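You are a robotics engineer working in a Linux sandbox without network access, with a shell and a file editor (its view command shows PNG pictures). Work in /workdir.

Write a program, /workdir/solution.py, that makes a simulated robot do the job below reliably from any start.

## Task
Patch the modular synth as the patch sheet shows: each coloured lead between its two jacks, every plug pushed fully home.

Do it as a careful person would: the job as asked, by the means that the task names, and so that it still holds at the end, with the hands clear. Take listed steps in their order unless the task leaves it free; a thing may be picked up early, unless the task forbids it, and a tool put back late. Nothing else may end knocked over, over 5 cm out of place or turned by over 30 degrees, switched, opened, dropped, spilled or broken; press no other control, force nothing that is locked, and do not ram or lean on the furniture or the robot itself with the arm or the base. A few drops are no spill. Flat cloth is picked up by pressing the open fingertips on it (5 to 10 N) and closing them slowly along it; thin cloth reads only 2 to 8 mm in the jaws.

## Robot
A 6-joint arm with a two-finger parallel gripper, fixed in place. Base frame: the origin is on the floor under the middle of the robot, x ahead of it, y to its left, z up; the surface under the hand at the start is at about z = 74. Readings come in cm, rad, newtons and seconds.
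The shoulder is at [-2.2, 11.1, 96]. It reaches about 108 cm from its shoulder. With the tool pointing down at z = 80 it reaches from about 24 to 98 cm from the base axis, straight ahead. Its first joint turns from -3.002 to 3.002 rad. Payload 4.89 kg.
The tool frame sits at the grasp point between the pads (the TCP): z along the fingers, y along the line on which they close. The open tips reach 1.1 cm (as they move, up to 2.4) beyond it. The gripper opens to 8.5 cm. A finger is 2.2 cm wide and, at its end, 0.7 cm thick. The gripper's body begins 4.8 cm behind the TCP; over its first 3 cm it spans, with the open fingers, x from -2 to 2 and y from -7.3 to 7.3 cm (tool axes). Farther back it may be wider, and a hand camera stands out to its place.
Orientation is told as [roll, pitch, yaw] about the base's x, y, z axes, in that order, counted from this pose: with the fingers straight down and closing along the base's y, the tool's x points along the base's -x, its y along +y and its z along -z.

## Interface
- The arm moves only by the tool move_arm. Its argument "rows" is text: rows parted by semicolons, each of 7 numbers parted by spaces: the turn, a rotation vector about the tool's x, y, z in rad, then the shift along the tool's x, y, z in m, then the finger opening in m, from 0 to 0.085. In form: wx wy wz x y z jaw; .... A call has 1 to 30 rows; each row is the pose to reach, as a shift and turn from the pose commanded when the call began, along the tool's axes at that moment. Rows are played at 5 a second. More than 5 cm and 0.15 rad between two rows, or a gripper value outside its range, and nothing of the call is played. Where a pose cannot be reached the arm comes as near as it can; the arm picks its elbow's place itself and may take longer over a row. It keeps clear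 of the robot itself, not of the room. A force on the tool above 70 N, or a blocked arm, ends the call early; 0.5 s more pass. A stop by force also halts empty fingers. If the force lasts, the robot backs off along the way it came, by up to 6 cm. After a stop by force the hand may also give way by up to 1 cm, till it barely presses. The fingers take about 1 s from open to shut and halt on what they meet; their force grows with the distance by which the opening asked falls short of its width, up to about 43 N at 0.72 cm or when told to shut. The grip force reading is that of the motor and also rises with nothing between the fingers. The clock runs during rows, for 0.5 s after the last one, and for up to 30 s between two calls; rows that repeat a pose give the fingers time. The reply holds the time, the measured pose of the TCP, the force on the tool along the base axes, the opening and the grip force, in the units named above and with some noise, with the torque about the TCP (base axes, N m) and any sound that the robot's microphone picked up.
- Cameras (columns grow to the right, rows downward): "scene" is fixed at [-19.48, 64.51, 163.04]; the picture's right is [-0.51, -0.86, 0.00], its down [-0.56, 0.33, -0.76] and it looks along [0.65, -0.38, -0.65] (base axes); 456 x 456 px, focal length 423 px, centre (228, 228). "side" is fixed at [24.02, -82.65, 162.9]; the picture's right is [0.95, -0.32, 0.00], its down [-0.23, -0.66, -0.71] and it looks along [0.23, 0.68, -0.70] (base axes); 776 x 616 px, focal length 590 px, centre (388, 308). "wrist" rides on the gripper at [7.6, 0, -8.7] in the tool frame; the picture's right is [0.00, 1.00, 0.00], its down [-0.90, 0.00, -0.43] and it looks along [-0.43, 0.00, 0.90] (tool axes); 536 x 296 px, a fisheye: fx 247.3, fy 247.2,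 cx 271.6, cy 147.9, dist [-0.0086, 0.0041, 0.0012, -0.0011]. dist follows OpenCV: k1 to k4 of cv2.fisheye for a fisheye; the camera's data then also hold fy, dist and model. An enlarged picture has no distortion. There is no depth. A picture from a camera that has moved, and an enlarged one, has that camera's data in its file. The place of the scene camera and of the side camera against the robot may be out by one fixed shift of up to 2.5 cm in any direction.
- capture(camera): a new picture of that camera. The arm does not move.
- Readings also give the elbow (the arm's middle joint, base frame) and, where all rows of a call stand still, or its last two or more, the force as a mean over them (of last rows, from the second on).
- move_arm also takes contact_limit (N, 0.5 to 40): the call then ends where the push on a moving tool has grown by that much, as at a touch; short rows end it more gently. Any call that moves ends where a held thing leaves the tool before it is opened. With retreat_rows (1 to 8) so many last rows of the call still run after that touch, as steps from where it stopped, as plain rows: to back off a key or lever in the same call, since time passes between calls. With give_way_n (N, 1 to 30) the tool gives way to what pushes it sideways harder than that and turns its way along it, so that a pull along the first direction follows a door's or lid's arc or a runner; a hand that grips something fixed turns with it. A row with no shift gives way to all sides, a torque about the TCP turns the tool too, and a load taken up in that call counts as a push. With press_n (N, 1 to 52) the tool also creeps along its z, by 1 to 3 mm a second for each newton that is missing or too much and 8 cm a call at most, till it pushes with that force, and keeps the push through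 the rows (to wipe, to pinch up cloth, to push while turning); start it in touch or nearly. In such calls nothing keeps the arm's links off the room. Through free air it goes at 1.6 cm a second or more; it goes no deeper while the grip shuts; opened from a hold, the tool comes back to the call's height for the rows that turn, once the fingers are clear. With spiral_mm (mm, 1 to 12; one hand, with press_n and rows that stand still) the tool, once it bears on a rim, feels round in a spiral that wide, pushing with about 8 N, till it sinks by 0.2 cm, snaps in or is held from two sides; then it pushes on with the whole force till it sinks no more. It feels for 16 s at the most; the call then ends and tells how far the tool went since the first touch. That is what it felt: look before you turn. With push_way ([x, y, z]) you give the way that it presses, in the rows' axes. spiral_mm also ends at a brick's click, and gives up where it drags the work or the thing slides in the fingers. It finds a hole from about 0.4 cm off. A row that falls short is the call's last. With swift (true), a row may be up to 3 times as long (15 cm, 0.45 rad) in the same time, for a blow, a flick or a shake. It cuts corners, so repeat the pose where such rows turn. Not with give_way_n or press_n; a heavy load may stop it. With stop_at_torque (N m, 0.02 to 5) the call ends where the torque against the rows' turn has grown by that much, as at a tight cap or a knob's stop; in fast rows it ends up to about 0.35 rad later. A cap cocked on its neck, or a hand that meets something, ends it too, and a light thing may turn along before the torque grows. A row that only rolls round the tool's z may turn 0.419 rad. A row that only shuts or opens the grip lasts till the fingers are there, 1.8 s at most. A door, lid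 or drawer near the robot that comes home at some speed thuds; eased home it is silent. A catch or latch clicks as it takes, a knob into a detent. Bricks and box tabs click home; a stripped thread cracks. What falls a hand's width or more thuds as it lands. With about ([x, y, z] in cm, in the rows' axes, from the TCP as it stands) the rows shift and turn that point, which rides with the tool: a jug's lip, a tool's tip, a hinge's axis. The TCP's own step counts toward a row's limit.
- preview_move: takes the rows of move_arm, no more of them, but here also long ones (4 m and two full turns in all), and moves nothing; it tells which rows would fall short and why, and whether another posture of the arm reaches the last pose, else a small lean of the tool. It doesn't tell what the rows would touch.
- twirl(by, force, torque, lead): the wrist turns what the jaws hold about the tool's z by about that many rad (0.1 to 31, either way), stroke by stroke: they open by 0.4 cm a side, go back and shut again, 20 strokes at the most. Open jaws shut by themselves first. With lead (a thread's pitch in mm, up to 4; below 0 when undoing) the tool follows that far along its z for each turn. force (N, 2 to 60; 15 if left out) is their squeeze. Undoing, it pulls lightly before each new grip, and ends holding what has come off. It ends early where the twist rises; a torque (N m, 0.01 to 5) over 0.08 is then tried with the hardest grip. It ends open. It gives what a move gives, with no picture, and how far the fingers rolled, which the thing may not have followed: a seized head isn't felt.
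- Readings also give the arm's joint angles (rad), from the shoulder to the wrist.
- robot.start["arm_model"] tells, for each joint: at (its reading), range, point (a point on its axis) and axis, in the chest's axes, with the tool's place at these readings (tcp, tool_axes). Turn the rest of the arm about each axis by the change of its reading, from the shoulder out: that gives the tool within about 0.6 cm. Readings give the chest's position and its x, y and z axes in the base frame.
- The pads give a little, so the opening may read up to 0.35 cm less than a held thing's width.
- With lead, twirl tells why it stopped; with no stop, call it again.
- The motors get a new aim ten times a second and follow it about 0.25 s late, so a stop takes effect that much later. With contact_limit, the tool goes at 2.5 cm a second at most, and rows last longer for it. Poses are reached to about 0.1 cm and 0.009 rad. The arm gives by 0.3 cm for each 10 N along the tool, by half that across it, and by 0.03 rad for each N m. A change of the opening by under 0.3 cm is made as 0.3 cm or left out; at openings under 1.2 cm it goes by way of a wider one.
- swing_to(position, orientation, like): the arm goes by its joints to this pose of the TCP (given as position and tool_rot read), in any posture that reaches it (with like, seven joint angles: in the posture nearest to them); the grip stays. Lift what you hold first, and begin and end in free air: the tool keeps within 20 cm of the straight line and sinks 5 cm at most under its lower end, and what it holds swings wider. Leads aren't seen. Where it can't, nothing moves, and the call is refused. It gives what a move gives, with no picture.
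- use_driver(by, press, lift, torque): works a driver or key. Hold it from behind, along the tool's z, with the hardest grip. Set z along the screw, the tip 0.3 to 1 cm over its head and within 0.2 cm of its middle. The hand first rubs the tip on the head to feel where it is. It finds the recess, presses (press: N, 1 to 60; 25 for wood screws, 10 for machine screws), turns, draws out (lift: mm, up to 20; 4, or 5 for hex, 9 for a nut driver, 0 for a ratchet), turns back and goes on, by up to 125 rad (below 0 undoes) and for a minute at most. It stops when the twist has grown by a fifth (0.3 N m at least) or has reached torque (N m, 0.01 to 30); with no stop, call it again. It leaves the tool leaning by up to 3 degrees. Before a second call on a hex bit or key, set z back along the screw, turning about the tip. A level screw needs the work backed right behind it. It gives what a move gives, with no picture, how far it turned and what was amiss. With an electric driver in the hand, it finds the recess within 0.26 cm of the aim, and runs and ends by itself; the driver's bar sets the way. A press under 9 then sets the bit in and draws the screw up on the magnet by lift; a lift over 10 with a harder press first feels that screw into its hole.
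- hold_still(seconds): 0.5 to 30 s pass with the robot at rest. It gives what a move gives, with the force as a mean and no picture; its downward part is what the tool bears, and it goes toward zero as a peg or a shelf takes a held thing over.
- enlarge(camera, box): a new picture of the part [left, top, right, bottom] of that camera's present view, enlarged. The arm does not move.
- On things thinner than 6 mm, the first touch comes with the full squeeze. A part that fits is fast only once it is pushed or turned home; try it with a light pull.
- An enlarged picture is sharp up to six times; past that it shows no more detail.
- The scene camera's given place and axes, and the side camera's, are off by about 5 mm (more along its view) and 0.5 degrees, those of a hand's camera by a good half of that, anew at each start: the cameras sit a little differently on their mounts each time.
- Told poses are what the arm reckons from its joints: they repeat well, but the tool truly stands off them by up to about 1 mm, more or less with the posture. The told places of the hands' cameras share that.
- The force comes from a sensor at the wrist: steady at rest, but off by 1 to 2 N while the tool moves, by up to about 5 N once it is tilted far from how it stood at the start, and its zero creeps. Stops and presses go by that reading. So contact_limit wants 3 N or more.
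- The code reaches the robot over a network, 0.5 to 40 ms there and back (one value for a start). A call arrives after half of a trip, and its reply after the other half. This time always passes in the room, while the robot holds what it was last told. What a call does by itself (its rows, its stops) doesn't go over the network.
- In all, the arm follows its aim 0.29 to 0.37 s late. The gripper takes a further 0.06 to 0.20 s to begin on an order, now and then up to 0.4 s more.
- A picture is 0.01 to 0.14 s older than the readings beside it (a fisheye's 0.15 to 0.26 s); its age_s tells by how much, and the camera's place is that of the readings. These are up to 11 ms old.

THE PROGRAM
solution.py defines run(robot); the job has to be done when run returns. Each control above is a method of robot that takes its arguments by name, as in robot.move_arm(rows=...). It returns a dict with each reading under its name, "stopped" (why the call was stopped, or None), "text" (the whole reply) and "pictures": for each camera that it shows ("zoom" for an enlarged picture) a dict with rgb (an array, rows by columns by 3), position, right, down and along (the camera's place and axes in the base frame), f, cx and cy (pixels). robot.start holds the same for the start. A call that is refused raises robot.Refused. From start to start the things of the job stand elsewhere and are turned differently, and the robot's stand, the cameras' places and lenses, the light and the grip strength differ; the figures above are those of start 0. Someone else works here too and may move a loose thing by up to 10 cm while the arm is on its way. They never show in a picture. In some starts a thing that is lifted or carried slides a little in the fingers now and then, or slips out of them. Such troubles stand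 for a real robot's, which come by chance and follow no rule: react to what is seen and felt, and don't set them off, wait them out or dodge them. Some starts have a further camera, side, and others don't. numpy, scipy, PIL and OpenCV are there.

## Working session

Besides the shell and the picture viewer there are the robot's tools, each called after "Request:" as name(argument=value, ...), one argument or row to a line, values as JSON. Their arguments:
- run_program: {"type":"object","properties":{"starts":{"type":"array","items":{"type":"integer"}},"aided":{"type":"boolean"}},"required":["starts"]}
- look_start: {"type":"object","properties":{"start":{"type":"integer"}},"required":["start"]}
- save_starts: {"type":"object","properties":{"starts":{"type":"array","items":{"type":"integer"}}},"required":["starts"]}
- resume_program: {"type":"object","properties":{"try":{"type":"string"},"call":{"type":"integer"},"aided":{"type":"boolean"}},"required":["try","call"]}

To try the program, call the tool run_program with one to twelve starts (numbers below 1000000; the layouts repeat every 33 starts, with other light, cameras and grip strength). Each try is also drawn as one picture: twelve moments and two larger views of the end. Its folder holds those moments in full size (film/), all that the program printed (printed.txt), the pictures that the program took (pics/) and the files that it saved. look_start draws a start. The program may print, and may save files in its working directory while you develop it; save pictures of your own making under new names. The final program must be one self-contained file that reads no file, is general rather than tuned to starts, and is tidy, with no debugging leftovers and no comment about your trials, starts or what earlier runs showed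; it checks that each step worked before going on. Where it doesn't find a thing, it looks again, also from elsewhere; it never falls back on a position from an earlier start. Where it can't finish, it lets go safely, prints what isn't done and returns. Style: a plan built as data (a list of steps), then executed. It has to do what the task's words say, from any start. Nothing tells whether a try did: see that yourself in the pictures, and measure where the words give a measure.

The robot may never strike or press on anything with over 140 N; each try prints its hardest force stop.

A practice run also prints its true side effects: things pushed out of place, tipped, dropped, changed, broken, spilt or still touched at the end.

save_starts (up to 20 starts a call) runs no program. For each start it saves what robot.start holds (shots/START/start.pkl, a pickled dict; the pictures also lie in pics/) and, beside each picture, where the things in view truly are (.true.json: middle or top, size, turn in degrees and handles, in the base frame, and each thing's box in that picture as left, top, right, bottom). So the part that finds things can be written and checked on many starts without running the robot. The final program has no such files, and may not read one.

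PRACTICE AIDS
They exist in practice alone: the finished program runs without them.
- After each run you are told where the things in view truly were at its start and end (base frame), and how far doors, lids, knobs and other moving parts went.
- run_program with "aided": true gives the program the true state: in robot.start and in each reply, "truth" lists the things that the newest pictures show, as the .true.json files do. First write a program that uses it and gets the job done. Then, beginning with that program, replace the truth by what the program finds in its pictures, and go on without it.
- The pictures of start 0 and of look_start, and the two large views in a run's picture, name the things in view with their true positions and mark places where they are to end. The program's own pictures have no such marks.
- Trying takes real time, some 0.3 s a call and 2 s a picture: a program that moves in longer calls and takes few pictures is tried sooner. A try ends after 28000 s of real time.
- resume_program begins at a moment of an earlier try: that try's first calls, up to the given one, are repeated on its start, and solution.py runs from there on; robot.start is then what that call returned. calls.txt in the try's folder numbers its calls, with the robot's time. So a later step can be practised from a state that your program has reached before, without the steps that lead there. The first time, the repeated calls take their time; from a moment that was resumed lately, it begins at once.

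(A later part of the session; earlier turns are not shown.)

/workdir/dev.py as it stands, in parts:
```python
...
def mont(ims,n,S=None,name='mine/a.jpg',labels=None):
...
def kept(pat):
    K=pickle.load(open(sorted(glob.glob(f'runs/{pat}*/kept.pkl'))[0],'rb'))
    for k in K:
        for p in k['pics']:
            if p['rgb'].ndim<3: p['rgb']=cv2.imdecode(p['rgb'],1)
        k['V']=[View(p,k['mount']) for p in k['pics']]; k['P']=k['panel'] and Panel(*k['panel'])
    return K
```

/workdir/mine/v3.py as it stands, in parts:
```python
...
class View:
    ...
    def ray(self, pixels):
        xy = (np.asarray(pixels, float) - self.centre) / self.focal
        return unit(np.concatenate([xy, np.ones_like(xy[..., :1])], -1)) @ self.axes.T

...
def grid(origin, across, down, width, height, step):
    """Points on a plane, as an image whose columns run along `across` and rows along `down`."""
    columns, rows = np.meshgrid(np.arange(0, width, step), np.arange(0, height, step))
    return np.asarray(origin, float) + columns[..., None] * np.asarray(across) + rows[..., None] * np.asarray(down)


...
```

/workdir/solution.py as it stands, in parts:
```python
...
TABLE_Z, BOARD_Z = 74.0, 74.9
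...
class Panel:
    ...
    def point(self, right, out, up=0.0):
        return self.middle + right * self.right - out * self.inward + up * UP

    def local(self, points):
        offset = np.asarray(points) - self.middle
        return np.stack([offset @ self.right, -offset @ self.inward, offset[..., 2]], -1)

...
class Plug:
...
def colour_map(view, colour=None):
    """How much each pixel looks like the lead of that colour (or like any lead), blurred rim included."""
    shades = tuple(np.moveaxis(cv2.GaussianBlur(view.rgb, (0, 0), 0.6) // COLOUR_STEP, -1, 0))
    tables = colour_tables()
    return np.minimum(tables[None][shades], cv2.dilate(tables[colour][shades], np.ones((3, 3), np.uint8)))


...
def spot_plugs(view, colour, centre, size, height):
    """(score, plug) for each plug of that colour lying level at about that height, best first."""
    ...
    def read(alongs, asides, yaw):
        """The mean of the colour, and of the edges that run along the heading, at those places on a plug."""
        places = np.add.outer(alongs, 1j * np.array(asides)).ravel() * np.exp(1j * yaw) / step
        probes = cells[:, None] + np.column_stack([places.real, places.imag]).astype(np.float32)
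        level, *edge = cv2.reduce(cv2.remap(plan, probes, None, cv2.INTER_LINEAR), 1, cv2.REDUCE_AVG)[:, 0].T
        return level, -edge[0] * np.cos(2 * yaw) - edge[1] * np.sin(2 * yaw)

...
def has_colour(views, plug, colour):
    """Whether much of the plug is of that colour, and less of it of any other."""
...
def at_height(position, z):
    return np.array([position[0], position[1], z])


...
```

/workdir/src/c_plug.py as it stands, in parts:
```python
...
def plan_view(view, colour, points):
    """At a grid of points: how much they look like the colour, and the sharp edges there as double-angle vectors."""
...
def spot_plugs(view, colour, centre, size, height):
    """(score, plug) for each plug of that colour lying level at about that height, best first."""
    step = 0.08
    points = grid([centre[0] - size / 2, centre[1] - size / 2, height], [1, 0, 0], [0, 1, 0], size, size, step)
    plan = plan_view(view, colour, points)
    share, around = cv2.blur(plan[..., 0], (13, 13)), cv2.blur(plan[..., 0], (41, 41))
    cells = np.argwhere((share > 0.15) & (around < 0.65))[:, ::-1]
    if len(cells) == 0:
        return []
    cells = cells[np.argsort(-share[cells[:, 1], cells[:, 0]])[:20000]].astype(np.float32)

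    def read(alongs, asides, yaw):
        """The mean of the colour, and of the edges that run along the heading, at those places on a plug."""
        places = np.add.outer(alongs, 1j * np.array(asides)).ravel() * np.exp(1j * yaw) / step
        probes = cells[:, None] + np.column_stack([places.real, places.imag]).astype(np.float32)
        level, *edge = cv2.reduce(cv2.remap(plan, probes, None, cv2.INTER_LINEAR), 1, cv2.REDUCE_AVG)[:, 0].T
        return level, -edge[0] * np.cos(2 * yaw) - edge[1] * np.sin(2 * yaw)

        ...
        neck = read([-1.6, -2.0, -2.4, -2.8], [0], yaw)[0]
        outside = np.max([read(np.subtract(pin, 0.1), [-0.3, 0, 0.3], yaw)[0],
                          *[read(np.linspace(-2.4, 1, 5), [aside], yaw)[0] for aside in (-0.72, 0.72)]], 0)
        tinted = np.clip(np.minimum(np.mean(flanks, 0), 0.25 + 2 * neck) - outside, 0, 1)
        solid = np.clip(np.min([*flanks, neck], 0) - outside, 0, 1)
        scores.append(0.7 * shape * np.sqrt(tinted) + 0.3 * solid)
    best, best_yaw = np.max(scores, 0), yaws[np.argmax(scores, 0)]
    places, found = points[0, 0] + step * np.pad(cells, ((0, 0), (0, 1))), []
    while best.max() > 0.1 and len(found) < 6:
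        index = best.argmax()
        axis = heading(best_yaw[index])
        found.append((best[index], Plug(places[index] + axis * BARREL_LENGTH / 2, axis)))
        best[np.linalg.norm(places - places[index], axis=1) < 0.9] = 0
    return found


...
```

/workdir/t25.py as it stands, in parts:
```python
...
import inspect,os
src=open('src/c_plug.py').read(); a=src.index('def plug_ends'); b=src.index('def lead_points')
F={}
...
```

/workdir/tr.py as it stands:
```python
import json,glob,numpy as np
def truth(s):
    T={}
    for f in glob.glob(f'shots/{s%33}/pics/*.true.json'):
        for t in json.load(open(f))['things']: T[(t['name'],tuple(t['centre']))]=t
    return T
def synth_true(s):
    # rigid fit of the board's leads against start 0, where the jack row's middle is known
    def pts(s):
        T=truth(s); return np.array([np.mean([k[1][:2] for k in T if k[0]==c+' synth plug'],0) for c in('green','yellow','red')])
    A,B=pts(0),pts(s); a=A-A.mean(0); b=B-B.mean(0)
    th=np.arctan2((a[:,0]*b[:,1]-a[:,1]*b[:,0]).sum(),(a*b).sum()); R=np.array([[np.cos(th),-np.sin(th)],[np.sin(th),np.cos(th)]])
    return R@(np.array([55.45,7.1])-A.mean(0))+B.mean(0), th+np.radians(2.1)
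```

Request:
run_program(
  starts=[990025,1015,3061,4084,995,2018],
)

```text
start 990025: the program ran to its end; ended at 565 s after 256 calls; force stops 0; side effects: none; picture: runs/049_start990025/film.png
truly, at the start (base frame, cm): blue synth lead middle [7.6, 64.4, 74.2]; blue synth plug middle [12.1, 73.9, 74.5], turned 100.0 degrees; blue synth plug middle [15.4, 71.4, 74.5], turned 11.0 degrees; yellow synth lead middle [85.8, 10.7, 75.1]; yellow synth plug middle [91.6, 19.4, 75.4], turned 1.0 degrees; yellow synth plug middle [94.6, 16.5, 75.4], turned -32.0 degrees; green synth lead middle [29.7, 66.4, 75.1]; green synth plug middle [35.6, 75.1, 75.4], turned 127.0 degrees; green synth plug middle [38.5, 72.2, 75.4], turned -13.0 degrees; red synth lead middle [49.9, 26.3, 75.1]; red synth plug middle [41.1, 32.1, 75.4], turned -153.0 degrees; red synth plug middle [44.0, 35.1, 75.4], turned -148.0 degrees; orange synth lead middle [102.7, -4.4, 74.2]; orange synth plug middle [107.2, 5.1, 74.5], turned 5.0 degrees; orange synth plug middle [110.6, 2.6, 74.5], turned -25.0 degrees; purple synth lead middle [27.5, 48.5, 75.1]
truly, at the end (base frame, cm): blue synth lead middle [7.6, 64.4, 74.2]; blue synth plug middle [12.1, 73.9, 74.5], turned 100.0 degrees; blue synth plug middle [15.4, 71.4, 74.5], turned 11.0 degrees; yellow synth lead middle [85.9, 10.7, 75.1]; yellow synth plug middle [91.6, 19.5, 75.4], turned 3.0 degrees; yellow synth plug middle [94.6, 16.5, 75.4], turned -18.0 degrees; green synth lead middle [29.8, 66.4, 75.1]; green synth plug middle [35.6, 75.2, 75.4], turned 121.0 degrees; green synth plug middle [38.6, 72.2, 75.4], turned 60.0 degrees; red synth lead middle [49.9, 26.3, 75.1]; red synth plug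 middle [41.2, 32.1, 75.4], turned 63.0 degrees; red synth plug middle [44.1, 35.1, 75.4], turned 69.0 degrees; orange synth lead middle [55.5, 24.7, 81.7]; orange synth plug middle [64.5, 28.0, 84.7], turned 133.0 degrees; orange synth plug middle [58.8, 33.6, 84.7], turned 135.0 degrees; purple synth lead middle [27.5, 48.5, 75.1]
All plugs are home.

start 1015: the program ran to its end; ended at 608 s after 265 calls; force stops 0; side effects: none; picture: runs/049_start1015/film.png
truly, at the start (base frame, cm): blue synth lead middle [7.6, 64.4, 74.2]; blue synth plug middle [12.1, 73.9, 74.5], turned 100.0 degrees; blue synth plug middle [15.4, 71.4, 74.5], turned 11.0 degrees; yellow synth lead middle [85.8, 10.7, 75.1]; yellow synth plug middle [91.6, 19.4, 75.4], turned 1.0 degrees; yellow synth plug middle [94.6, 16.5, 75.4], turned -32.0 degrees; green synth lead middle [29.7, 66.4, 75.1]; green synth plug middle [35.6, 75.1, 75.4], turned 127.0 degrees; green synth plug middle [38.5, 72.2, 75.4], turned -13.0 degrees; red synth lead middle [49.9, 26.3, 75.1]; red synth plug middle [41.1, 32.1, 75.4], turned -153.0 degrees; red synth plug middle [44.0, 35.1, 75.4], turned -148.0 degrees; orange synth lead middle [102.7, -4.4, 74.2]; orange synth plug middle [107.2, 5.1, 74.5], turned 5.0 degrees; orange synth plug middle [110.6, 2.6, 74.5], turned -25.0 degrees; purple synth lead middle [27.5, 48.5, 75.1]
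truly, at the end (base frame, cm): blue synth lead middle [7.6, 64.4, 74.2]; blue synth plug middle [12.1, 73.9, 74.5], turned 100.0 degrees; blue synth plug middle [15.4, 71.4, 74.5], turned 11.0 degrees; yellow synth lead middle [85.9, 10.7, 75.1]; yellow synth plug middle [91.6, 19.5, 75.4], turned 24.0 degrees; yellow synth plug middle [94.6, 16.5, 75.4], turned -16.0 degrees; green synth lead middle [29.8, 66.4, 75.1]; green synth plug middle [35.6, 75.2, 75.4], turned 114.0 degrees; green synth plug middle [38.6, 72.2, 75.4], turned -10.0 degrees; red synth lead middle [49.9, 26.3, 75.1]; red synth plug middle [41.2, 32.2, 75.4], turned 58.0 degrees; red synth plug middle [44.2, 35.2, 75.4], turned 60.0 degrees; orange synth lead middle [55.4, 24.7, 81.9]; orange synth plug middle [64.5, 28.1, 84.7], turned 129.0 degrees; orange synth plug middle [58.8, 33.7, 84.7], turned 135.0 degrees; purple synth lead middle [27.5, 48.5, 75.1]
All plugs are home.

start 3061: the program ran to its end; ended at 563 s after 245 calls; force stops 0; side effects: none; picture: runs/049_start3061/film.png
truly, at the start (base frame, cm): blue synth lead middle [7.6, 64.4, 74.2]; blue synth plug middle [12.1, 73.9, 74.5], turned 100.0 degrees; blue synth plug middle [15.4, 71.4, 74.5], turned 11.0 degrees; yellow synth lead middle [85.8, 10.7, 75.1]; yellow synth plug middle [91.6, 19.4, 75.4], turned 1.0 degrees; yellow synth plug middle [94.6, 16.5, 75.4], turned -32.0 degrees; green synth lead middle [29.7, 66.4, 75.1]; green synth plug middle [35.6, 75.1, 75.4], turned 127.0 degrees; green synth plug middle [38.5, 72.2, 75.4], turned -13.0 degrees; red synth lead middle [49.9, 26.3, 75.1]; red synth plug middle [41.1, 32.1, 75.4], turned -153.0 degrees; red synth plug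 middle [44.0, 35.1, 75.4], turned -148.0 degrees; orange synth lead middle [102.7, -4.4, 74.2]; orange synth plug middle [107.2, 5.1, 74.5], turned 5.0 degrees; orange synth plug middle [110.6, 2.6, 74.5], turned -25.0 degrees; purple synth lead middle [27.5, 48.5, 75.1]
truly, at the end (base frame, cm): blue synth lead middle [7.6, 64.4, 74.2]; blue synth plug middle [12.1, 73.9, 74.5], turned 100.0 degrees; blue synth plug middle [15.4, 71.4, 74.5], turned 11.0 degrees; yellow synth lead middle [85.9, 10.7, 75.1]; yellow synth plug middle [91.6, 19.5, 75.4], turned 50.0 degrees; yellow synth plug middle [94.6, 16.5, 75.4], turned -8.0 degrees; green synth lead middle [29.8, 66.4, 75.1]; green synth plug middle [35.6, 75.2, 75.4], turned 117.0 degrees; green synth plug middle [38.6, 72.2, 75.4], turned 11.0 degrees; red synth lead middle [49.9, 26.3, 75.1]; red synth plug middle [41.2, 32.2, 75.4], turned 62.0 degrees; red synth plug middle [44.1, 35.1, 75.4], turned 63.0 degrees; orange synth lead middle [55.3, 24.8, 81.7]; orange synth plug middle [64.3, 28.1, 84.7], turned 132.0 degrees; orange synth plug middle [58.7, 33.6, 84.7], turned 135.0 degrees; purple synth lead middle [27.5, 48.5, 75.1]
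All plugs are home.

start 4084: the program ran to its end; ended at 949 s after 410 calls; force stops 0; side effects: none; picture: runs/049_start4084/film.png
truly, at the start (base frame, cm): blue synth lead middle [7.6, 64.4, 74.2]; blue synth plug middle [12.1, 73.9, 74.5], turned 100.0 degrees; blue synth plug middle [15.5, 71.4, 74.5], turned 11.0 degrees; yellow synth lead middle [85.8, 10.6, 75.1]; yellow synth plug middle [91.6, 19.4, 75.4], turned 1.0 degrees; yellow synth plug middle [94.6, 16.4, 75.4], turned -32.0 degrees; green synth lead middle [29.8, 66.3, 75.1]; green synth plug middle [35.6, 75.1, 75.4], turned 127.0 degrees; green synth plug middle [38.6, 72.2, 75.4], turned -13.0 degrees; red synth lead middle [49.9, 26.3, 75.1]; red synth plug middle [41.1, 32.1, 75.4], turned -153.0 degrees; red synth plug middle [44.0, 35.1, 75.4], turned -148.0 degrees; orange synth lead middle [102.7, -4.4, 74.2]; orange synth plug middle [107.2, 5.1, 74.5], turned 4.0 degrees; orange synth plug middle [110.6, 2.5, 74.5], turned -25.0 degrees; purple synth lead middle [27.5, 48.5, 75.1]
truly, at the end (base frame, cm): blue synth lead middle [7.6, 64.4, 74.2]; blue synth plug middle [12.1, 73.9, 74.5], turned 100.0 degrees; blue synth plug middle [15.5, 71.4, 74.5], turned 11.0 degrees; yellow synth lead middle [85.7, 10.8, 75.1]; yellow synth plug middle [91.6, 19.5, 75.4], turned 63.0 degrees; yellow synth plug middle [94.6, 16.5, 75.4], turned -5.0 degrees; green synth lead middle [29.8, 66.4, 75.1]; green synth plug middle [35.6, 75.2, 75.4], turned 120.0 degrees; green synth plug middle [38.6, 72.2, 75.4], turned 46.0 degrees; red synth lead middle [49.9, 26.3, 75.1]; red synth plug middle [41.2, 32.2, 75.4], turned 62.0 degrees; red synth plug middle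 [44.2, 35.2, 75.4], turned 65.0 degrees; orange synth lead middle [55.3, 24.8, 82.1]; orange synth plug middle [58.7, 33.6, 84.7], turned -45.0 degrees; orange synth plug middle [64.4, 28.1, 84.7], turned -54.0 degrees; purple synth lead middle [27.5, 48.5, 75.1]
orange lead, jack 13: something beside the orange plug is in the fingers' way
All plugs are home.

start 995: the program ran to its end; ended at 562 s after 243 calls; force stops 0; side effects: none; picture: runs/049_start995/film.png
truly, at the start (base frame, cm): blue synth lead middle [19.7, 86.3, 74.2]; blue synth plug middle [20.1, 96.8, 74.5], turned 120.0 degrees; blue synth plug middle [24.2, 95.8, 74.5], turned 77.0 degrees; yellow synth lead middle [89.5, 22.2, 75.1]; yellow synth plug middle [94.9, 31.2, 75.4], turned 3.0 degrees; yellow synth plug middle [98.0, 28.3, 75.4], turned -30.0 degrees; green synth lead middle [31.6, 76.0, 75.1]; green synth plug middle [37.1, 85.0, 75.4], turned 128.0 degrees; green synth plug middle [40.2, 82.1, 75.4], turned -11.0 degrees; red synth lead middle [53.0, 36.7, 75.1]; red synth plug middle [44.0, 42.2, 75.4], turned -151.0 degrees; red synth plug middle [46.9, 45.2, 75.4], turned -146.0 degrees; orange synth lead middle [107.2, 1.4, 74.2]; orange synth plug middle [106.4, 11.9, 74.5], turned 172.0 degrees; orange synth plug middle [110.6, 11.4, 74.5], turned 172.0 degrees; purple synth lead middle [29.9, 58.2, 75.1]
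truly, at the end (base frame, cm): blue synth lead middle [19.7, 86.3, 74.2]; blue synth plug middle [20.1, 96.8, 74.5], turned 120.0 degrees; blue synth plug middle [24.2, 95.8, 74.5], turned 77.0 degrees; yellow synth lead middle [89.5, 22.3, 75.1]; yellow synth plug middle [95.0, 31.2, 75.4], turned 14.0 degrees; yellow synth plug middle [98.1, 28.4, 75.4], turned 2.0 degrees; green synth lead middle [31.6, 76.1, 75.1]; green synth plug middle [37.1, 85.0, 75.4], turned 120.0 degrees; green synth plug middle [40.2, 82.2, 75.4], turned 15.0 degrees; red synth lead middle [53.0, 36.7, 75.1]; red synth plug middle [44.1, 42.2, 75.4], turned 64.0 degrees; red synth plug middle [47.0, 45.3, 75.4], turned 67.0 degrees; orange synth lead middle [58.4, 35.2, 81.8]; orange synth plug middle [67.4, 38.9, 84.7], turned 134.0 degrees; orange synth plug middle [61.6, 44.2, 84.7], turned 135.0 degrees; purple synth lead middle [30.0, 58.2, 75.1]
All plugs are home.

start 2018: the program ran to its end; ended at 594 s after 252 calls; force stops 0; side effects: none; picture: runs/049_start2018/film.png
truly, at the start (base frame, cm): blue synth lead middle [19.7, 86.3, 74.2]; blue synth plug middle [20.1, 96.8, 74.5], turned 120.0 degrees; blue synth plug middle [24.2, 95.8, 74.5], turned 77.0 degrees; yellow synth lead middle [89.5, 22.2, 75.1]; yellow synth plug middle [94.9, 31.2, 75.4], turned 3.0 degrees; yellow synth plug middle [98.0, 28.3, 75.4], turned -30.0 degrees; green synth lead middle [31.6, 76.0, 75.1]; green synth plug middle [37.1, 85.0, 75.4], turned 128.0 degrees; green synth plug middle [40.2, 82.1, 75.4], turned -11.0 degrees; red synth lead middle [53.0, 36.7, 75.1]; red synth plug middle [44.0, 42.2, 75.4], turned -151.0 degrees; red synth plug middle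 [46.9, 45.2, 75.4], turned -146.0 degrees; orange synth lead middle [107.2, 1.4, 74.2]; orange synth plug middle [106.4, 11.9, 74.5], turned 172.0 degrees; orange synth plug middle [110.6, 11.4, 74.5], turned 172.0 degrees; purple synth lead middle [29.9, 58.2, 75.1]
truly, at the end (base frame, cm): blue synth lead middle [19.7, 86.3, 74.2]; blue synth plug middle [20.1, 96.8, 74.5], turned 120.0 degrees; blue synth plug middle [24.2, 95.8, 74.5], turned 77.0 degrees; yellow synth lead middle [89.5, 22.2, 75.1]; yellow synth plug middle [95.0, 31.2, 75.4], turned 31.0 degrees; yellow synth plug middle [98.0, 28.3, 75.4], turned -3.0 degrees; green synth lead middle [31.6, 76.1, 75.1]; green synth plug middle [37.1, 85.0, 75.4], turned 119.0 degrees; green synth plug middle [40.2, 82.2, 75.4], turned 11.0 degrees; red synth lead middle [53.0, 36.7, 75.1]; red synth plug middle [44.1, 42.2, 75.4], turned 60.0 degrees; red synth plug middle [47.0, 45.3, 75.4], turned 62.0 degrees; orange synth lead middle [58.5, 35.3, 81.9]; orange synth plug middle [67.5, 38.9, 84.7], turned 132.0 degrees; orange synth plug middle [61.6, 44.3, 84.6], turned 135.0 degrees; purple synth lead middle [29.9, 58.2, 75.1]
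All plugs are home.
```

```bash
cd /workdir && cp final_v2.py solution.py; for d in runs/049_*; do echo == $d; awk '/nearorange/{p=1} p' $d/log.txt | grep -E "^(orange|rake|haul|TROUBLE|STOP|SHORT|FAILED|cable)" | cut -c1-150 | head -24; done
```

```text
== runs/049_start1015
orange [[58.66 -12.26 -10.27] [7.43 1.24] [1.00 1.00]] [[62.84 -12.77 -10.24] [7.88 1.78] [1.00 1.00]]
rake -34.00 stopped in row 13: the force on the tool changed by as much as was asked; the commanded pose now lies on the row's line, as far along as t
raked 15.59 None
orange [[49.17 -1.91 -10.20] [63.37 0.11] [1.00 1.00]]
orange [[29.94 6.38 -9.20] [-57.87 0.03] [1.00 1.00]]
== runs/049_start2018
orange [[58.95 -5.07 -10.10] [35.41 -0.45] [1.00 1.00]] [[62.33 -7.47 -10.04] [35.48 -0.21] [1.00 1.00]]
rake -32.00 stopped in row 14: the force on the tool changed by as much as was asked; the commanded pose now lies on the row's line, as far along as t
raked 14.73 None
orange [[51.55 6.54 -10.19] [76.99 -0.15] [1.00 1.00]]
orange [[29.90 6.24 -9.30] [-57.40 -0.09] [1.00 1.00]]
== runs/049_start3061
orange [[62.79 -13.00 -10.18] [7.02 -1.01] [1.00 1.00]] [[58.62 -12.45 -10.17] [7.26 -0.57] [1.00 1.00]]
rake -34.00 stopped in row 13: the force on the tool changed by as much as was asked; the commanded pose now lies on the row's line, as far along as t
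raked 15.61 None
orange [[49.06 -2.13 -10.17] [63.54 -0.10] [1.00 1.00]]
orange [[30.29 6.33 -9.25] [-58.24 -0.49] [1.00 1.00]]
== runs/049_start4084
orange [[58.68 -12.48 -10.27] [7.38 0.16] [1.00 1.00]] [[62.87 -13.03 -10.28] [7.30 -0.23] [1.00 1.00]]
rake -34.00 stopped in row 13: the force on the tool changed by as much as was asked; the commanded pose now lies on the row's line, as far along as t
raked 15.58 None
orange [[62.78 -12.95 -10.08] [6.89 -0.85] [1.00 1.00]]
rake -48.00 stopped in row 14: the force on the tool changed by as much as was asked; the commanded pose now lies on the row's line, as far along as t
raked 18.72 None
orange [[51.79 -0.72 -10.10] [46.17 0.70] [0.96 1.00]] [[50.32 -0.74 -10.09] [36.29 0.11] [0.96 0.96]]
TROUBLE orange 12 something beside the orange plug is in the fingers' way
orange [[51.81 -0.75 -10.15] [46.36 -0.12] [1.00 0.96]] [[50.34 -0.75 -10.16] [36.23 -0.23] [0.96 0.96]]
haul [61.25 12.45 -7.99] [-49.93 0.00] 595
cable width 0.31
orange [[45.21 9.45 -9.94] [-64.55 -9.24] [1.00 1.00]] [[48.12 11.43 -10.00] [-94.61 -6.09] [1.00 1.00]]
orange
orange [[24.14 8.69 -9.26] [-56.59 0.23] [1.00 1.00]]
orange
orange
orange [[30.28 6.03 -9.21] [-58.04 0.00] [1.00 1.00]]
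== runs/049_start990025
orange [[58.61 -12.13 -10.26] [7.08 0.09] [1.00 1.00]] [[62.79 -12.65 -10.26] [6.98 -0.31] [1.00 1.00]]
rake -36.00 stopped in row 13: the force on the tool changed by as much as was asked; the commanded pose now lies on the row's line, as far along as t
raked 15.70 None
orange [[62.82 -12.76 -10.39] [7.46 1.14] [1.00 1.00]]
orange [[49.08 -1.92 -10.24] [63.19 -0.35] [1.00 1.00]]
orange
orange [[30.35 6.25 -9.33] [-58.55 -0.32] [1.00 1.00]]
== runs/049_start995
orange [[62.43 -7.85 -10.10] [35.87 0.10] [1.00 1.00]] [[59.05 -5.43 -10.15] [35.79 0.02] [1.00 1.00]]
rake -32.00 stopped in row 14: the force on the tool changed by as much as was asked; the commanded pose now lies on the row's line, as far along as t
raked 14.84 None
orange [[51.50 7.04 -10.28] [83.54 -0.26] [1.00 1.00]]
orange [[29.67 6.23 -9.25] [-57.33 -0.05] [1.00 1.00]]
```

```bash
cd /workdir; cmp solution.py final_v2.py; grep -n -E "^# |^orange|^raked" runs/049_start4084/log.txt | awk '/raked/{p=1} p' | head -12 | cut -c1-120; python3 - <<'E'
exec(open('dev.py').read())
K=kept('049_start4084')
i=[n for n,k in enumerate(K) if k['name']=='raked'][0]
k=[k for k in K[i:] if k['name']=='wide'][0]; v=k['V'][0]; P=k['P']
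c=at_height(P.point(52,-6),BOARD_Z)
for s,p in spot_plugs(v,'orange',c,2.6*24,BOARD_Z): print(round(float(s),2),np.round(P.local(p.middle),1),has_colour([v],p,'orange'))
mont([v.rgb,colour_map(v,'orange')],2,S=700)
E
```

```text
59:raked 15.58 None
60:# 23 raked 311.30 call 137
61:# 24 check 325.30 call 144
64:# 25 wide 332.10 call 147
65:# 26 nearorange 339.10 call 151
66:orange [[62.78 -12.95 -10.08] [6.89 -0.85] [1.00 1.00]]
68:raked 18.72 None
69:# 27 raked 367.10 call 158
70:# 28 check 381.30 call 165
73:# 29 wide 390.10 call 168
74:# 30 nearorange 397.80 call 172
75:orange [[51.79 -0.72 -10.10] [46.17 0.70] [0.96 1.00]] [[50.32 -0.74 -10.09] [36.29 0.11] [0.96 0.96]]
0.39 [ 62.7 -13.   -9.8] True
0.26 [ 62.8 -11.7  -9.8] True
0.22 [ 62.5 -13.9  -9.8] True
0.17 [63.7 22.2 -9.8] True
0.15 [65.4 22.5 -9.8] True
0.15 [61.4 22.1 -9.8] True
```

View /workdir/mine/a.jpg

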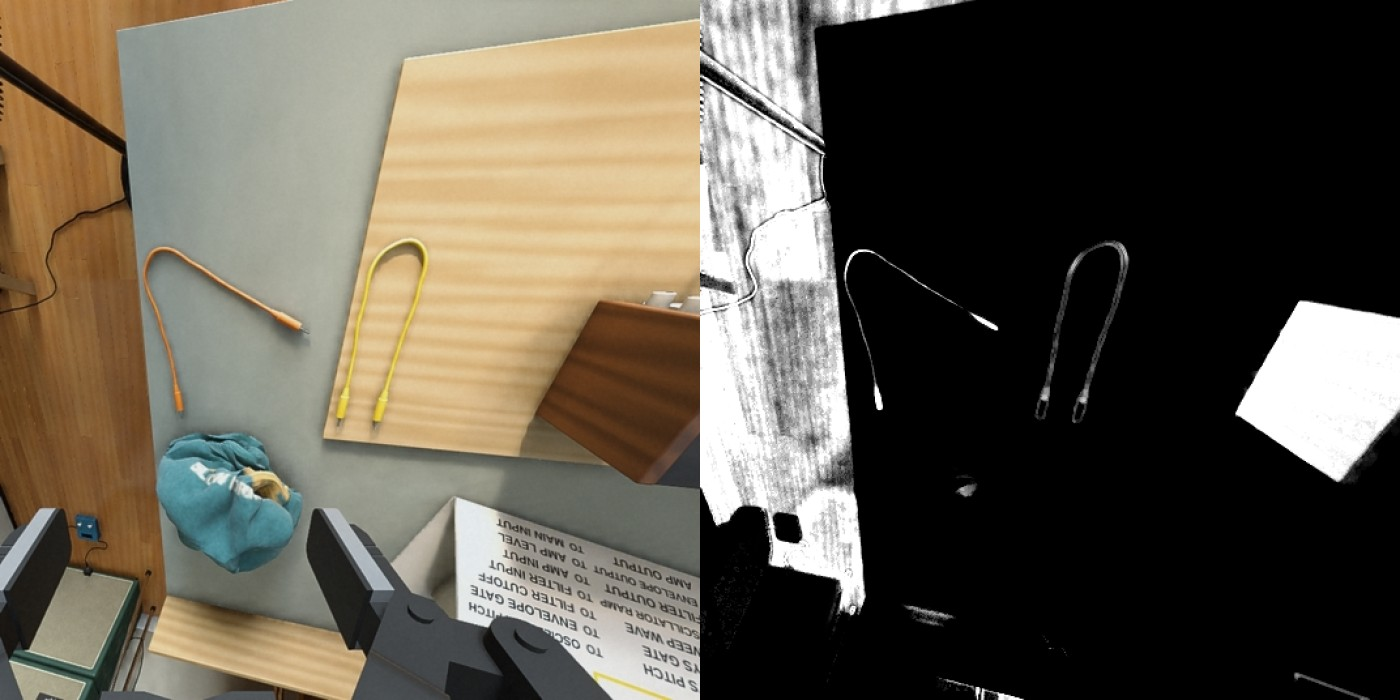

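```bash
cd /workdir && python3 - <<'E'
exec(open('dev.py').read())
import time
K=kept('049_start4084')
i=[n for n,k in enumerate(K) if k['name']=='raked'][0]
k=[k for k in K[i:] if k['name']=='wide'][0]; v=k['V'][0]; P=k['P']
c=at_height(P.point(52,-6),BOARD_Z)
src=open('src/c_plug.py').read()
for a,b in (('[:20000]','[:20000]'),('[:20000]','[:32000]'),('len(found) < 6','len(found) < 14')):
    exec(src.replace(a,b).replace('    cells = cells[np.argsort','    print(len(cells))\n    cells = cells[np.argsort'))
    t=time.time(); print(b,[(round(float(s),2),np.round(P.local(p.middle)[:2],0).tolist()) for s,p in spot_plugs(v,'orange',c,2.6*24,BOARD_Z)],time.time()-t)
exec(src)
print([(round(float(s),2),np.round(P.local(p.middle)[:2],0).tolist()) for s,p in spot_plugs(v,'orange',at_height(P.point(49,-2),BOARD_Z),12,BOARD_Z)])
E
```

```text
46563
[:20000] [(0.39, [63.0, -13.0]), (0.26, [63.0, -12.0]), (0.22, [63.0, -14.0]), (0.17, [64.0, 22.0]), (0.15, [65.0, 23.0]), (0.15, [61.0, 22.0])] 3.2203149795532227
46563
[:32000] [(0.39, [63.0, -13.0]), (0.26, [63.0, -12.0]), (0.24, [49.0, -2.0]), (0.22, [63.0, -14.0]), (0.17, [64.0, 22.0]), (0.16, [50.0, -2.0])] 4.366531848907471
46563
len(found) < 14 [(0.39, [63.0, -13.0]), (0.26, [63.0, -12.0]), (0.22, [63.0, -14.0]), (0.17, [64.0, 22.0]), (0.15, [65.0, 23.0]), (0.15, [61.0, 22.0]), (0.13, [60.0, 22.0]), (0.12, [59.0, 22.0]), (0.12, [62.0, 22.0]), (0.11, [58.0, 22.0]), (0.1, [69.0, 15.0])] 3.0997097492218018
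[(0.23, [49.0, -2.0]), (0.16, [50.0, -2.0])]
```

```bash
cd /workdir && cp src/c_plug.py mine/c_plug_old.py && python3 - <<'E'
p='src/c_plug.py'; s=open(p).read()
a='cells = cells[np.argsort(-share[cells[:, 1], cells[:, 0]])[:20000]].astype(np.float32)'
assert s.count(a)==1
s=s.replace(a,'cells = cells[np.argsort((around - share)[cells[:, 1], cells[:, 0]])[:30000]].astype(np.float32)')
open(p,'w').write(s)
E
nproc; cat > t26.py <<'E'
exec(open('dev.py').read())
from multiprocessing import Pool
cv2.setNumThreads(1)
new=spot_plugs; G=dict(globals()); exec(open('mine/c_plug_old.py').read(),G); old=G['spot_plugs']
def one(run):
    out=[]
    try: K=kept(run)
    except Exception as e: return out
    for n,k in [(n,k) for n,k in enumerate(K) if k['name']=='wide'][:3]:
        v=k['V'][0]; r=v.ray(np.array(v.rgb.shape[1::-1])/2); c=v.position+r*(BOARD_Z-v.position[2])/r[2]
        for col in ('orange','yellow','red'):
            pts=grid([c[0]-31,c[1]-31,BOARD_Z],[1,0,0],[0,1,0],62,62,0.08); e=plan_view(v,col,pts)[...,0]
            if ((cv2.blur(e,(13,13))>0.15)&(cv2.blur(e,(41,41))<0.65)).sum()<20000: continue
            A,B=old(v,col,c,62,BOARD_Z),new(v,col,c,62,BOARD_Z)
            f=lambda X,Y:[(round(float(s),2),np.round(k['P'].local(p.middle)[:2]).tolist()) for s,p in X if s>0.2 and all(np.linalg.norm(p.middle-q.middle)>1.5 for _,q in Y)]
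            out.append((run,n,col,f(A,B),f(B,A)))
    return out
runs=[r.split('/')[1] for r in sorted(glob.glob('runs/02[89]*/kept.pkl')+glob.glob('runs/04[79]*/kept.pkl'))]
with Pool(4) as p: R=sum(p.map(one,runs),[])
print(len(runs),len(R))
for r in R:
    if r[3] or r[4]: print(r[:3],'lost',r[3],'gained',r[4])
E
timeout 560 python3 t26.py
```

```text
2
```

```bash
cd /workdir && sed -i "s/runs\/02\[89\]\*\/kept.pkl/runs\/029*\/kept.pkl/; s/Pool(4)/Pool(2)/" t26.py && ls -d runs/029* runs/04[79]* | wc -l && OMP_NUM_THREADS=1 OPENBLAS_NUM_THREADS=1 python3 t26.py
```

```text
23
23 124
('029_start206', 2, 'red') lost [] gained [(0.2, [-65.0, 21.0])]
('029_start206', 3, 'orange') lost [] gained [(0.35, [-7.0, 10.0]), (0.21, [-7.0, 14.0])]
('029_start301', 3, 'orange') lost [] gained [(0.24, [-7.0, 10.0])]
('029_start304', 3, 'orange') lost [] gained [(0.25, [-7.0, 10.0]), (0.22, [-7.0, 14.0])]
('029_start306', 3, 'orange') lost [] gained [(0.29, [-7.0, 14.0])]
('029_start311', 3, 'orange') lost [] gained [(0.28, [-7.0, 10.0]), (0.23, [-7.0, 14.0])]
('029_start313', 3, 'orange') lost [] gained [(0.25, [-7.0, 10.0])]
('029_start320', 3, 'orange') lost [] gained [(0.23, [-7.0, 10.0])]
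('029_start328', 3, 'orange') lost [] gained [(0.29, [-7.0, 14.0])]
('047_start1015', 3, 'orange') lost [] gained [(0.34, [-7.0, 14.0]), (0.25, [-7.0, 10.0])]
('047_start3061', 3, 'orange') lost [] gained [(0.29, [-7.0, 10.0]), (0.24, [-7.0, 14.0])]
('047_start990025', 3, 'orange') lost [] gained [(0.28, [-7.0, 10.0])]
('047_start995', 3, 'orange') lost [] gained [(0.36, [-7.0, 10.0]), (0.34, [-7.0, 14.0])]
('049_start1015', 3, 'orange') lost [] gained [(0.33, [-7.0, 14.0])]
('049_start2018', 4, 'orange') lost [] gained [(0.21, [41.0, -13.0])]
('049_start3061', 3, 'orange') lost [] gained [(0.32, [-7.0, 10.0]), (0.28, [-7.0, 14.0])]
('049_start4084', 3, 'orange') lost [] gained [(0.3, [-7.0, 10.0])]
('049_start990025', 3, 'orange') lost [] gained [(0.28, [-7.0, 10.0])]
('049_start995', 3, 'orange') lost [] gained [(0.37, [-7.0, 10.0]), (0.29, [-7.0, 14.0])]
```

```bash
cd /workdir && OMP_NUM_THREADS=1 python3 - <<'E'
exec(open('dev.py').read())
for run in ('029_start206','047_start1015','047_start995','049_start995','049_start3061','029_start311'):
    k=kept(run)[3]; v=k['V'][0]; c=at_height(k['P'].point(0,0),BOARD_Z)
    print(run,[(round(float(s),2),np.round(k['P'].local(p.middle)[:2]).tolist(),bool(has_colour([v],p,'orange'))) for s,p in spot_plugs(v,'orange',c,62.4,BOARD_Z)[:3]])
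E
python3 fin.py && cp solution.py final_v3.py && diff final_v2.py final_v3.py | grep '^>' | cut -c1-130; python3 -c "print([(n,n%33) for n in (330025,330005,330012,330013,330014,330015,330016,330020,330022,330027,330029,330030)])"; ls -d runs/*start3300* 2>/dev/null
```

```text
029_start206 [(0.36, [-7.0, 10.0], False), (0.23, [31.0, -5.0], True), (0.17, [31.0, -12.0], True)]
047_start1015 [(0.35, [-7.0, 14.0], False), (0.26, [-7.0, 10.0], False), (0.17, [-6.0, 14.0], False)]
047_start995 [(0.35, [-7.0, 10.0], False), (0.34, [-7.0, 14.0], False), (0.16, [-6.0, 10.0], False)]
049_start995 [(0.36, [-7.0, 10.0], False), (0.28, [-7.0, 14.0], False), (0.18, [-6.0, 14.0], False)]
049_start3061 [(0.3, [-7.0, 10.0], False), (0.29, [-7.0, 14.0], False), (0.22, [-30.0, -3.0], True)]
029_start311 [(0.27, [-7.0, 10.0], False), (0.24, [-7.0, 14.0], False), (0.19, [-30.0, -3.0], True)]
unused def run
undefined set()
1469 lines; long: []
>     cells = cells[np.argsort((around - share)[cells[:, 1], cells[:, 0]])[:30000]].astype(np.float32)
> LANE_LENGTH, LANE_END = 24.0, 40.5
> EASY_REACH, LOOK_REACH = 88.0, 98.0
> def span(position):
>     """How far out from the shoulder the position is, seen from above."""
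>     return np.linalg.norm((position - SHOULDER)[:2])
> 
> 
>         self.reached_for = []
>         eye = at_height(target, max(target[2] + height, 102.0)) - 0.22 * height * heading(yaw)
>         places = eye + sorted(shifts, key=lambda shift: -shift @ (self.hand.position - target))
>         places -= tool_axes(yaw) @ CAMERA_PLACE
>         places -= max(max(map(span, places)) - LOOK_REACH, 0) * heading(bearing(target - SHOULDER))
>         return [self.look_from((place, yaw, 0.0), square(target, half)) for place in places]
>     def confirm(self, colour, guesses, most):
>         """Look closely at the best guesses till a plug turns up that can be taken; failing that, the nearest plugs."""
>         tried, found = [], []
>         for score, _, guess in guesses:
>             if score > 0.17 and len(tried) < most and all(np.linalg.norm(guess.middle - other) > 5 for other in tried):
>                 tried.append(guess.middle)
>                 plugs, views = self.close_look(colour, guess)
>                 if any(self.slants(plug) for plug in plugs):
>                     return plugs, views
>                 if plugs:
>                     found.append((plugs, views))
>         return min(found, key=lambda entry: min(span(plug.middle) for plug in entry[0]), default=([], []))
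> 
>             plugs, views = self.confirm(colour, guesses, 3 if detailed else 2)
>             if plugs:
>                 self.places[colour] = self.panel.local(plugs[0].middle)[:2]
>                 return plugs, views
>     def slants(self, plug):
>         """The slants of the fingers at which the plug can be taken, best first."""
>         return [slant for slant in SLANTS if self.possible(plug_grasp(plug, slant))]
> 
>             slants = self.slants(plug)
>                     misses = sum(np.linalg.norm(plug.middle - place) < 0.7 for place in self.reached_for)
>                     cost = abs(slants[0]) + crowding / 100 + 3 * misses + span(grasp.position) / 1000
>         stopped = (self.hand.go(at_height(position, max(HOVER_Z, position[2] + height)), yaw, lean, step=3.0, settle=1)
>                    or self.hand.go(position + height * UP, yaw, lean, step=3.0, settle=STEADY))
>         if stopped:
>             raise Trouble(stopped)
>         stopped = hand.go(position - spare * UP, yaw, lean, step=0.15, contact_limit=4)
>         sprung = 0.0 if stopped else short + spare
>         hand.go(position + (max(short + lift, 0.15 - spare) + sprung) * UP, yaw, lean)
>         self.reached_for.append(plug.middle)
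>         distance = span(corner) - EASY_REACH
>         self.feel_down(grasp, 1.2, 0.05)
>     def ends(self, colour):
>         """A lead's jacks, the outer one first: from there its free plug trails out clear of the synth."""
>         return sorted(self.patches[colour], key=lambda jack: -abs(self.panel.offset(jack)))
> 
>         nearest = min(plugs, key=lambda plug: span(plug.middle), default=None)
>         elif nearest and span(nearest.middle) > EASY_REACH + 2 and attempt % 3 < 2:
>             outer, _ = self.ends(colour)
>             self.lay_out(colour, outer, attempt + 1)
>             self.insert(colour, outer)
>             if mate == self.ends(colour)[0] and self.gaps.get(mate) is None and self.gaps.get(jack) is None:
>                 self.connect(colour, mate, jack)
>         side = np.sign(patcher.panel.offset(patcher.ends(colour)[0]))
>         order.append((colour, *patcher.ends(colour)))
>             failed = execute(sorted(plan, key=lambda step: step.arguments[1]), patcher)
>             undone = [step for step in plan if step in failed or not patcher.is_home(step.arguments[1])]
[(330025, 25), (330005, 5), (330012, 12), (330013, 13), (330014, 14), (330015, 15), (330016, 16), (330020, 20), (330022, 22), (330027, 27), (330029, 29), (330030, 30)]
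runs/032_start33000
runs/032_start33001
runs/032_start33002
runs/032_start33003
runs/032_start33004
runs/032_start33006
runs/032_start33007
runs/032_start33008
runs/032_start33009
runs/033_start33007
runs/040_start33002
runs/040_start33007
```

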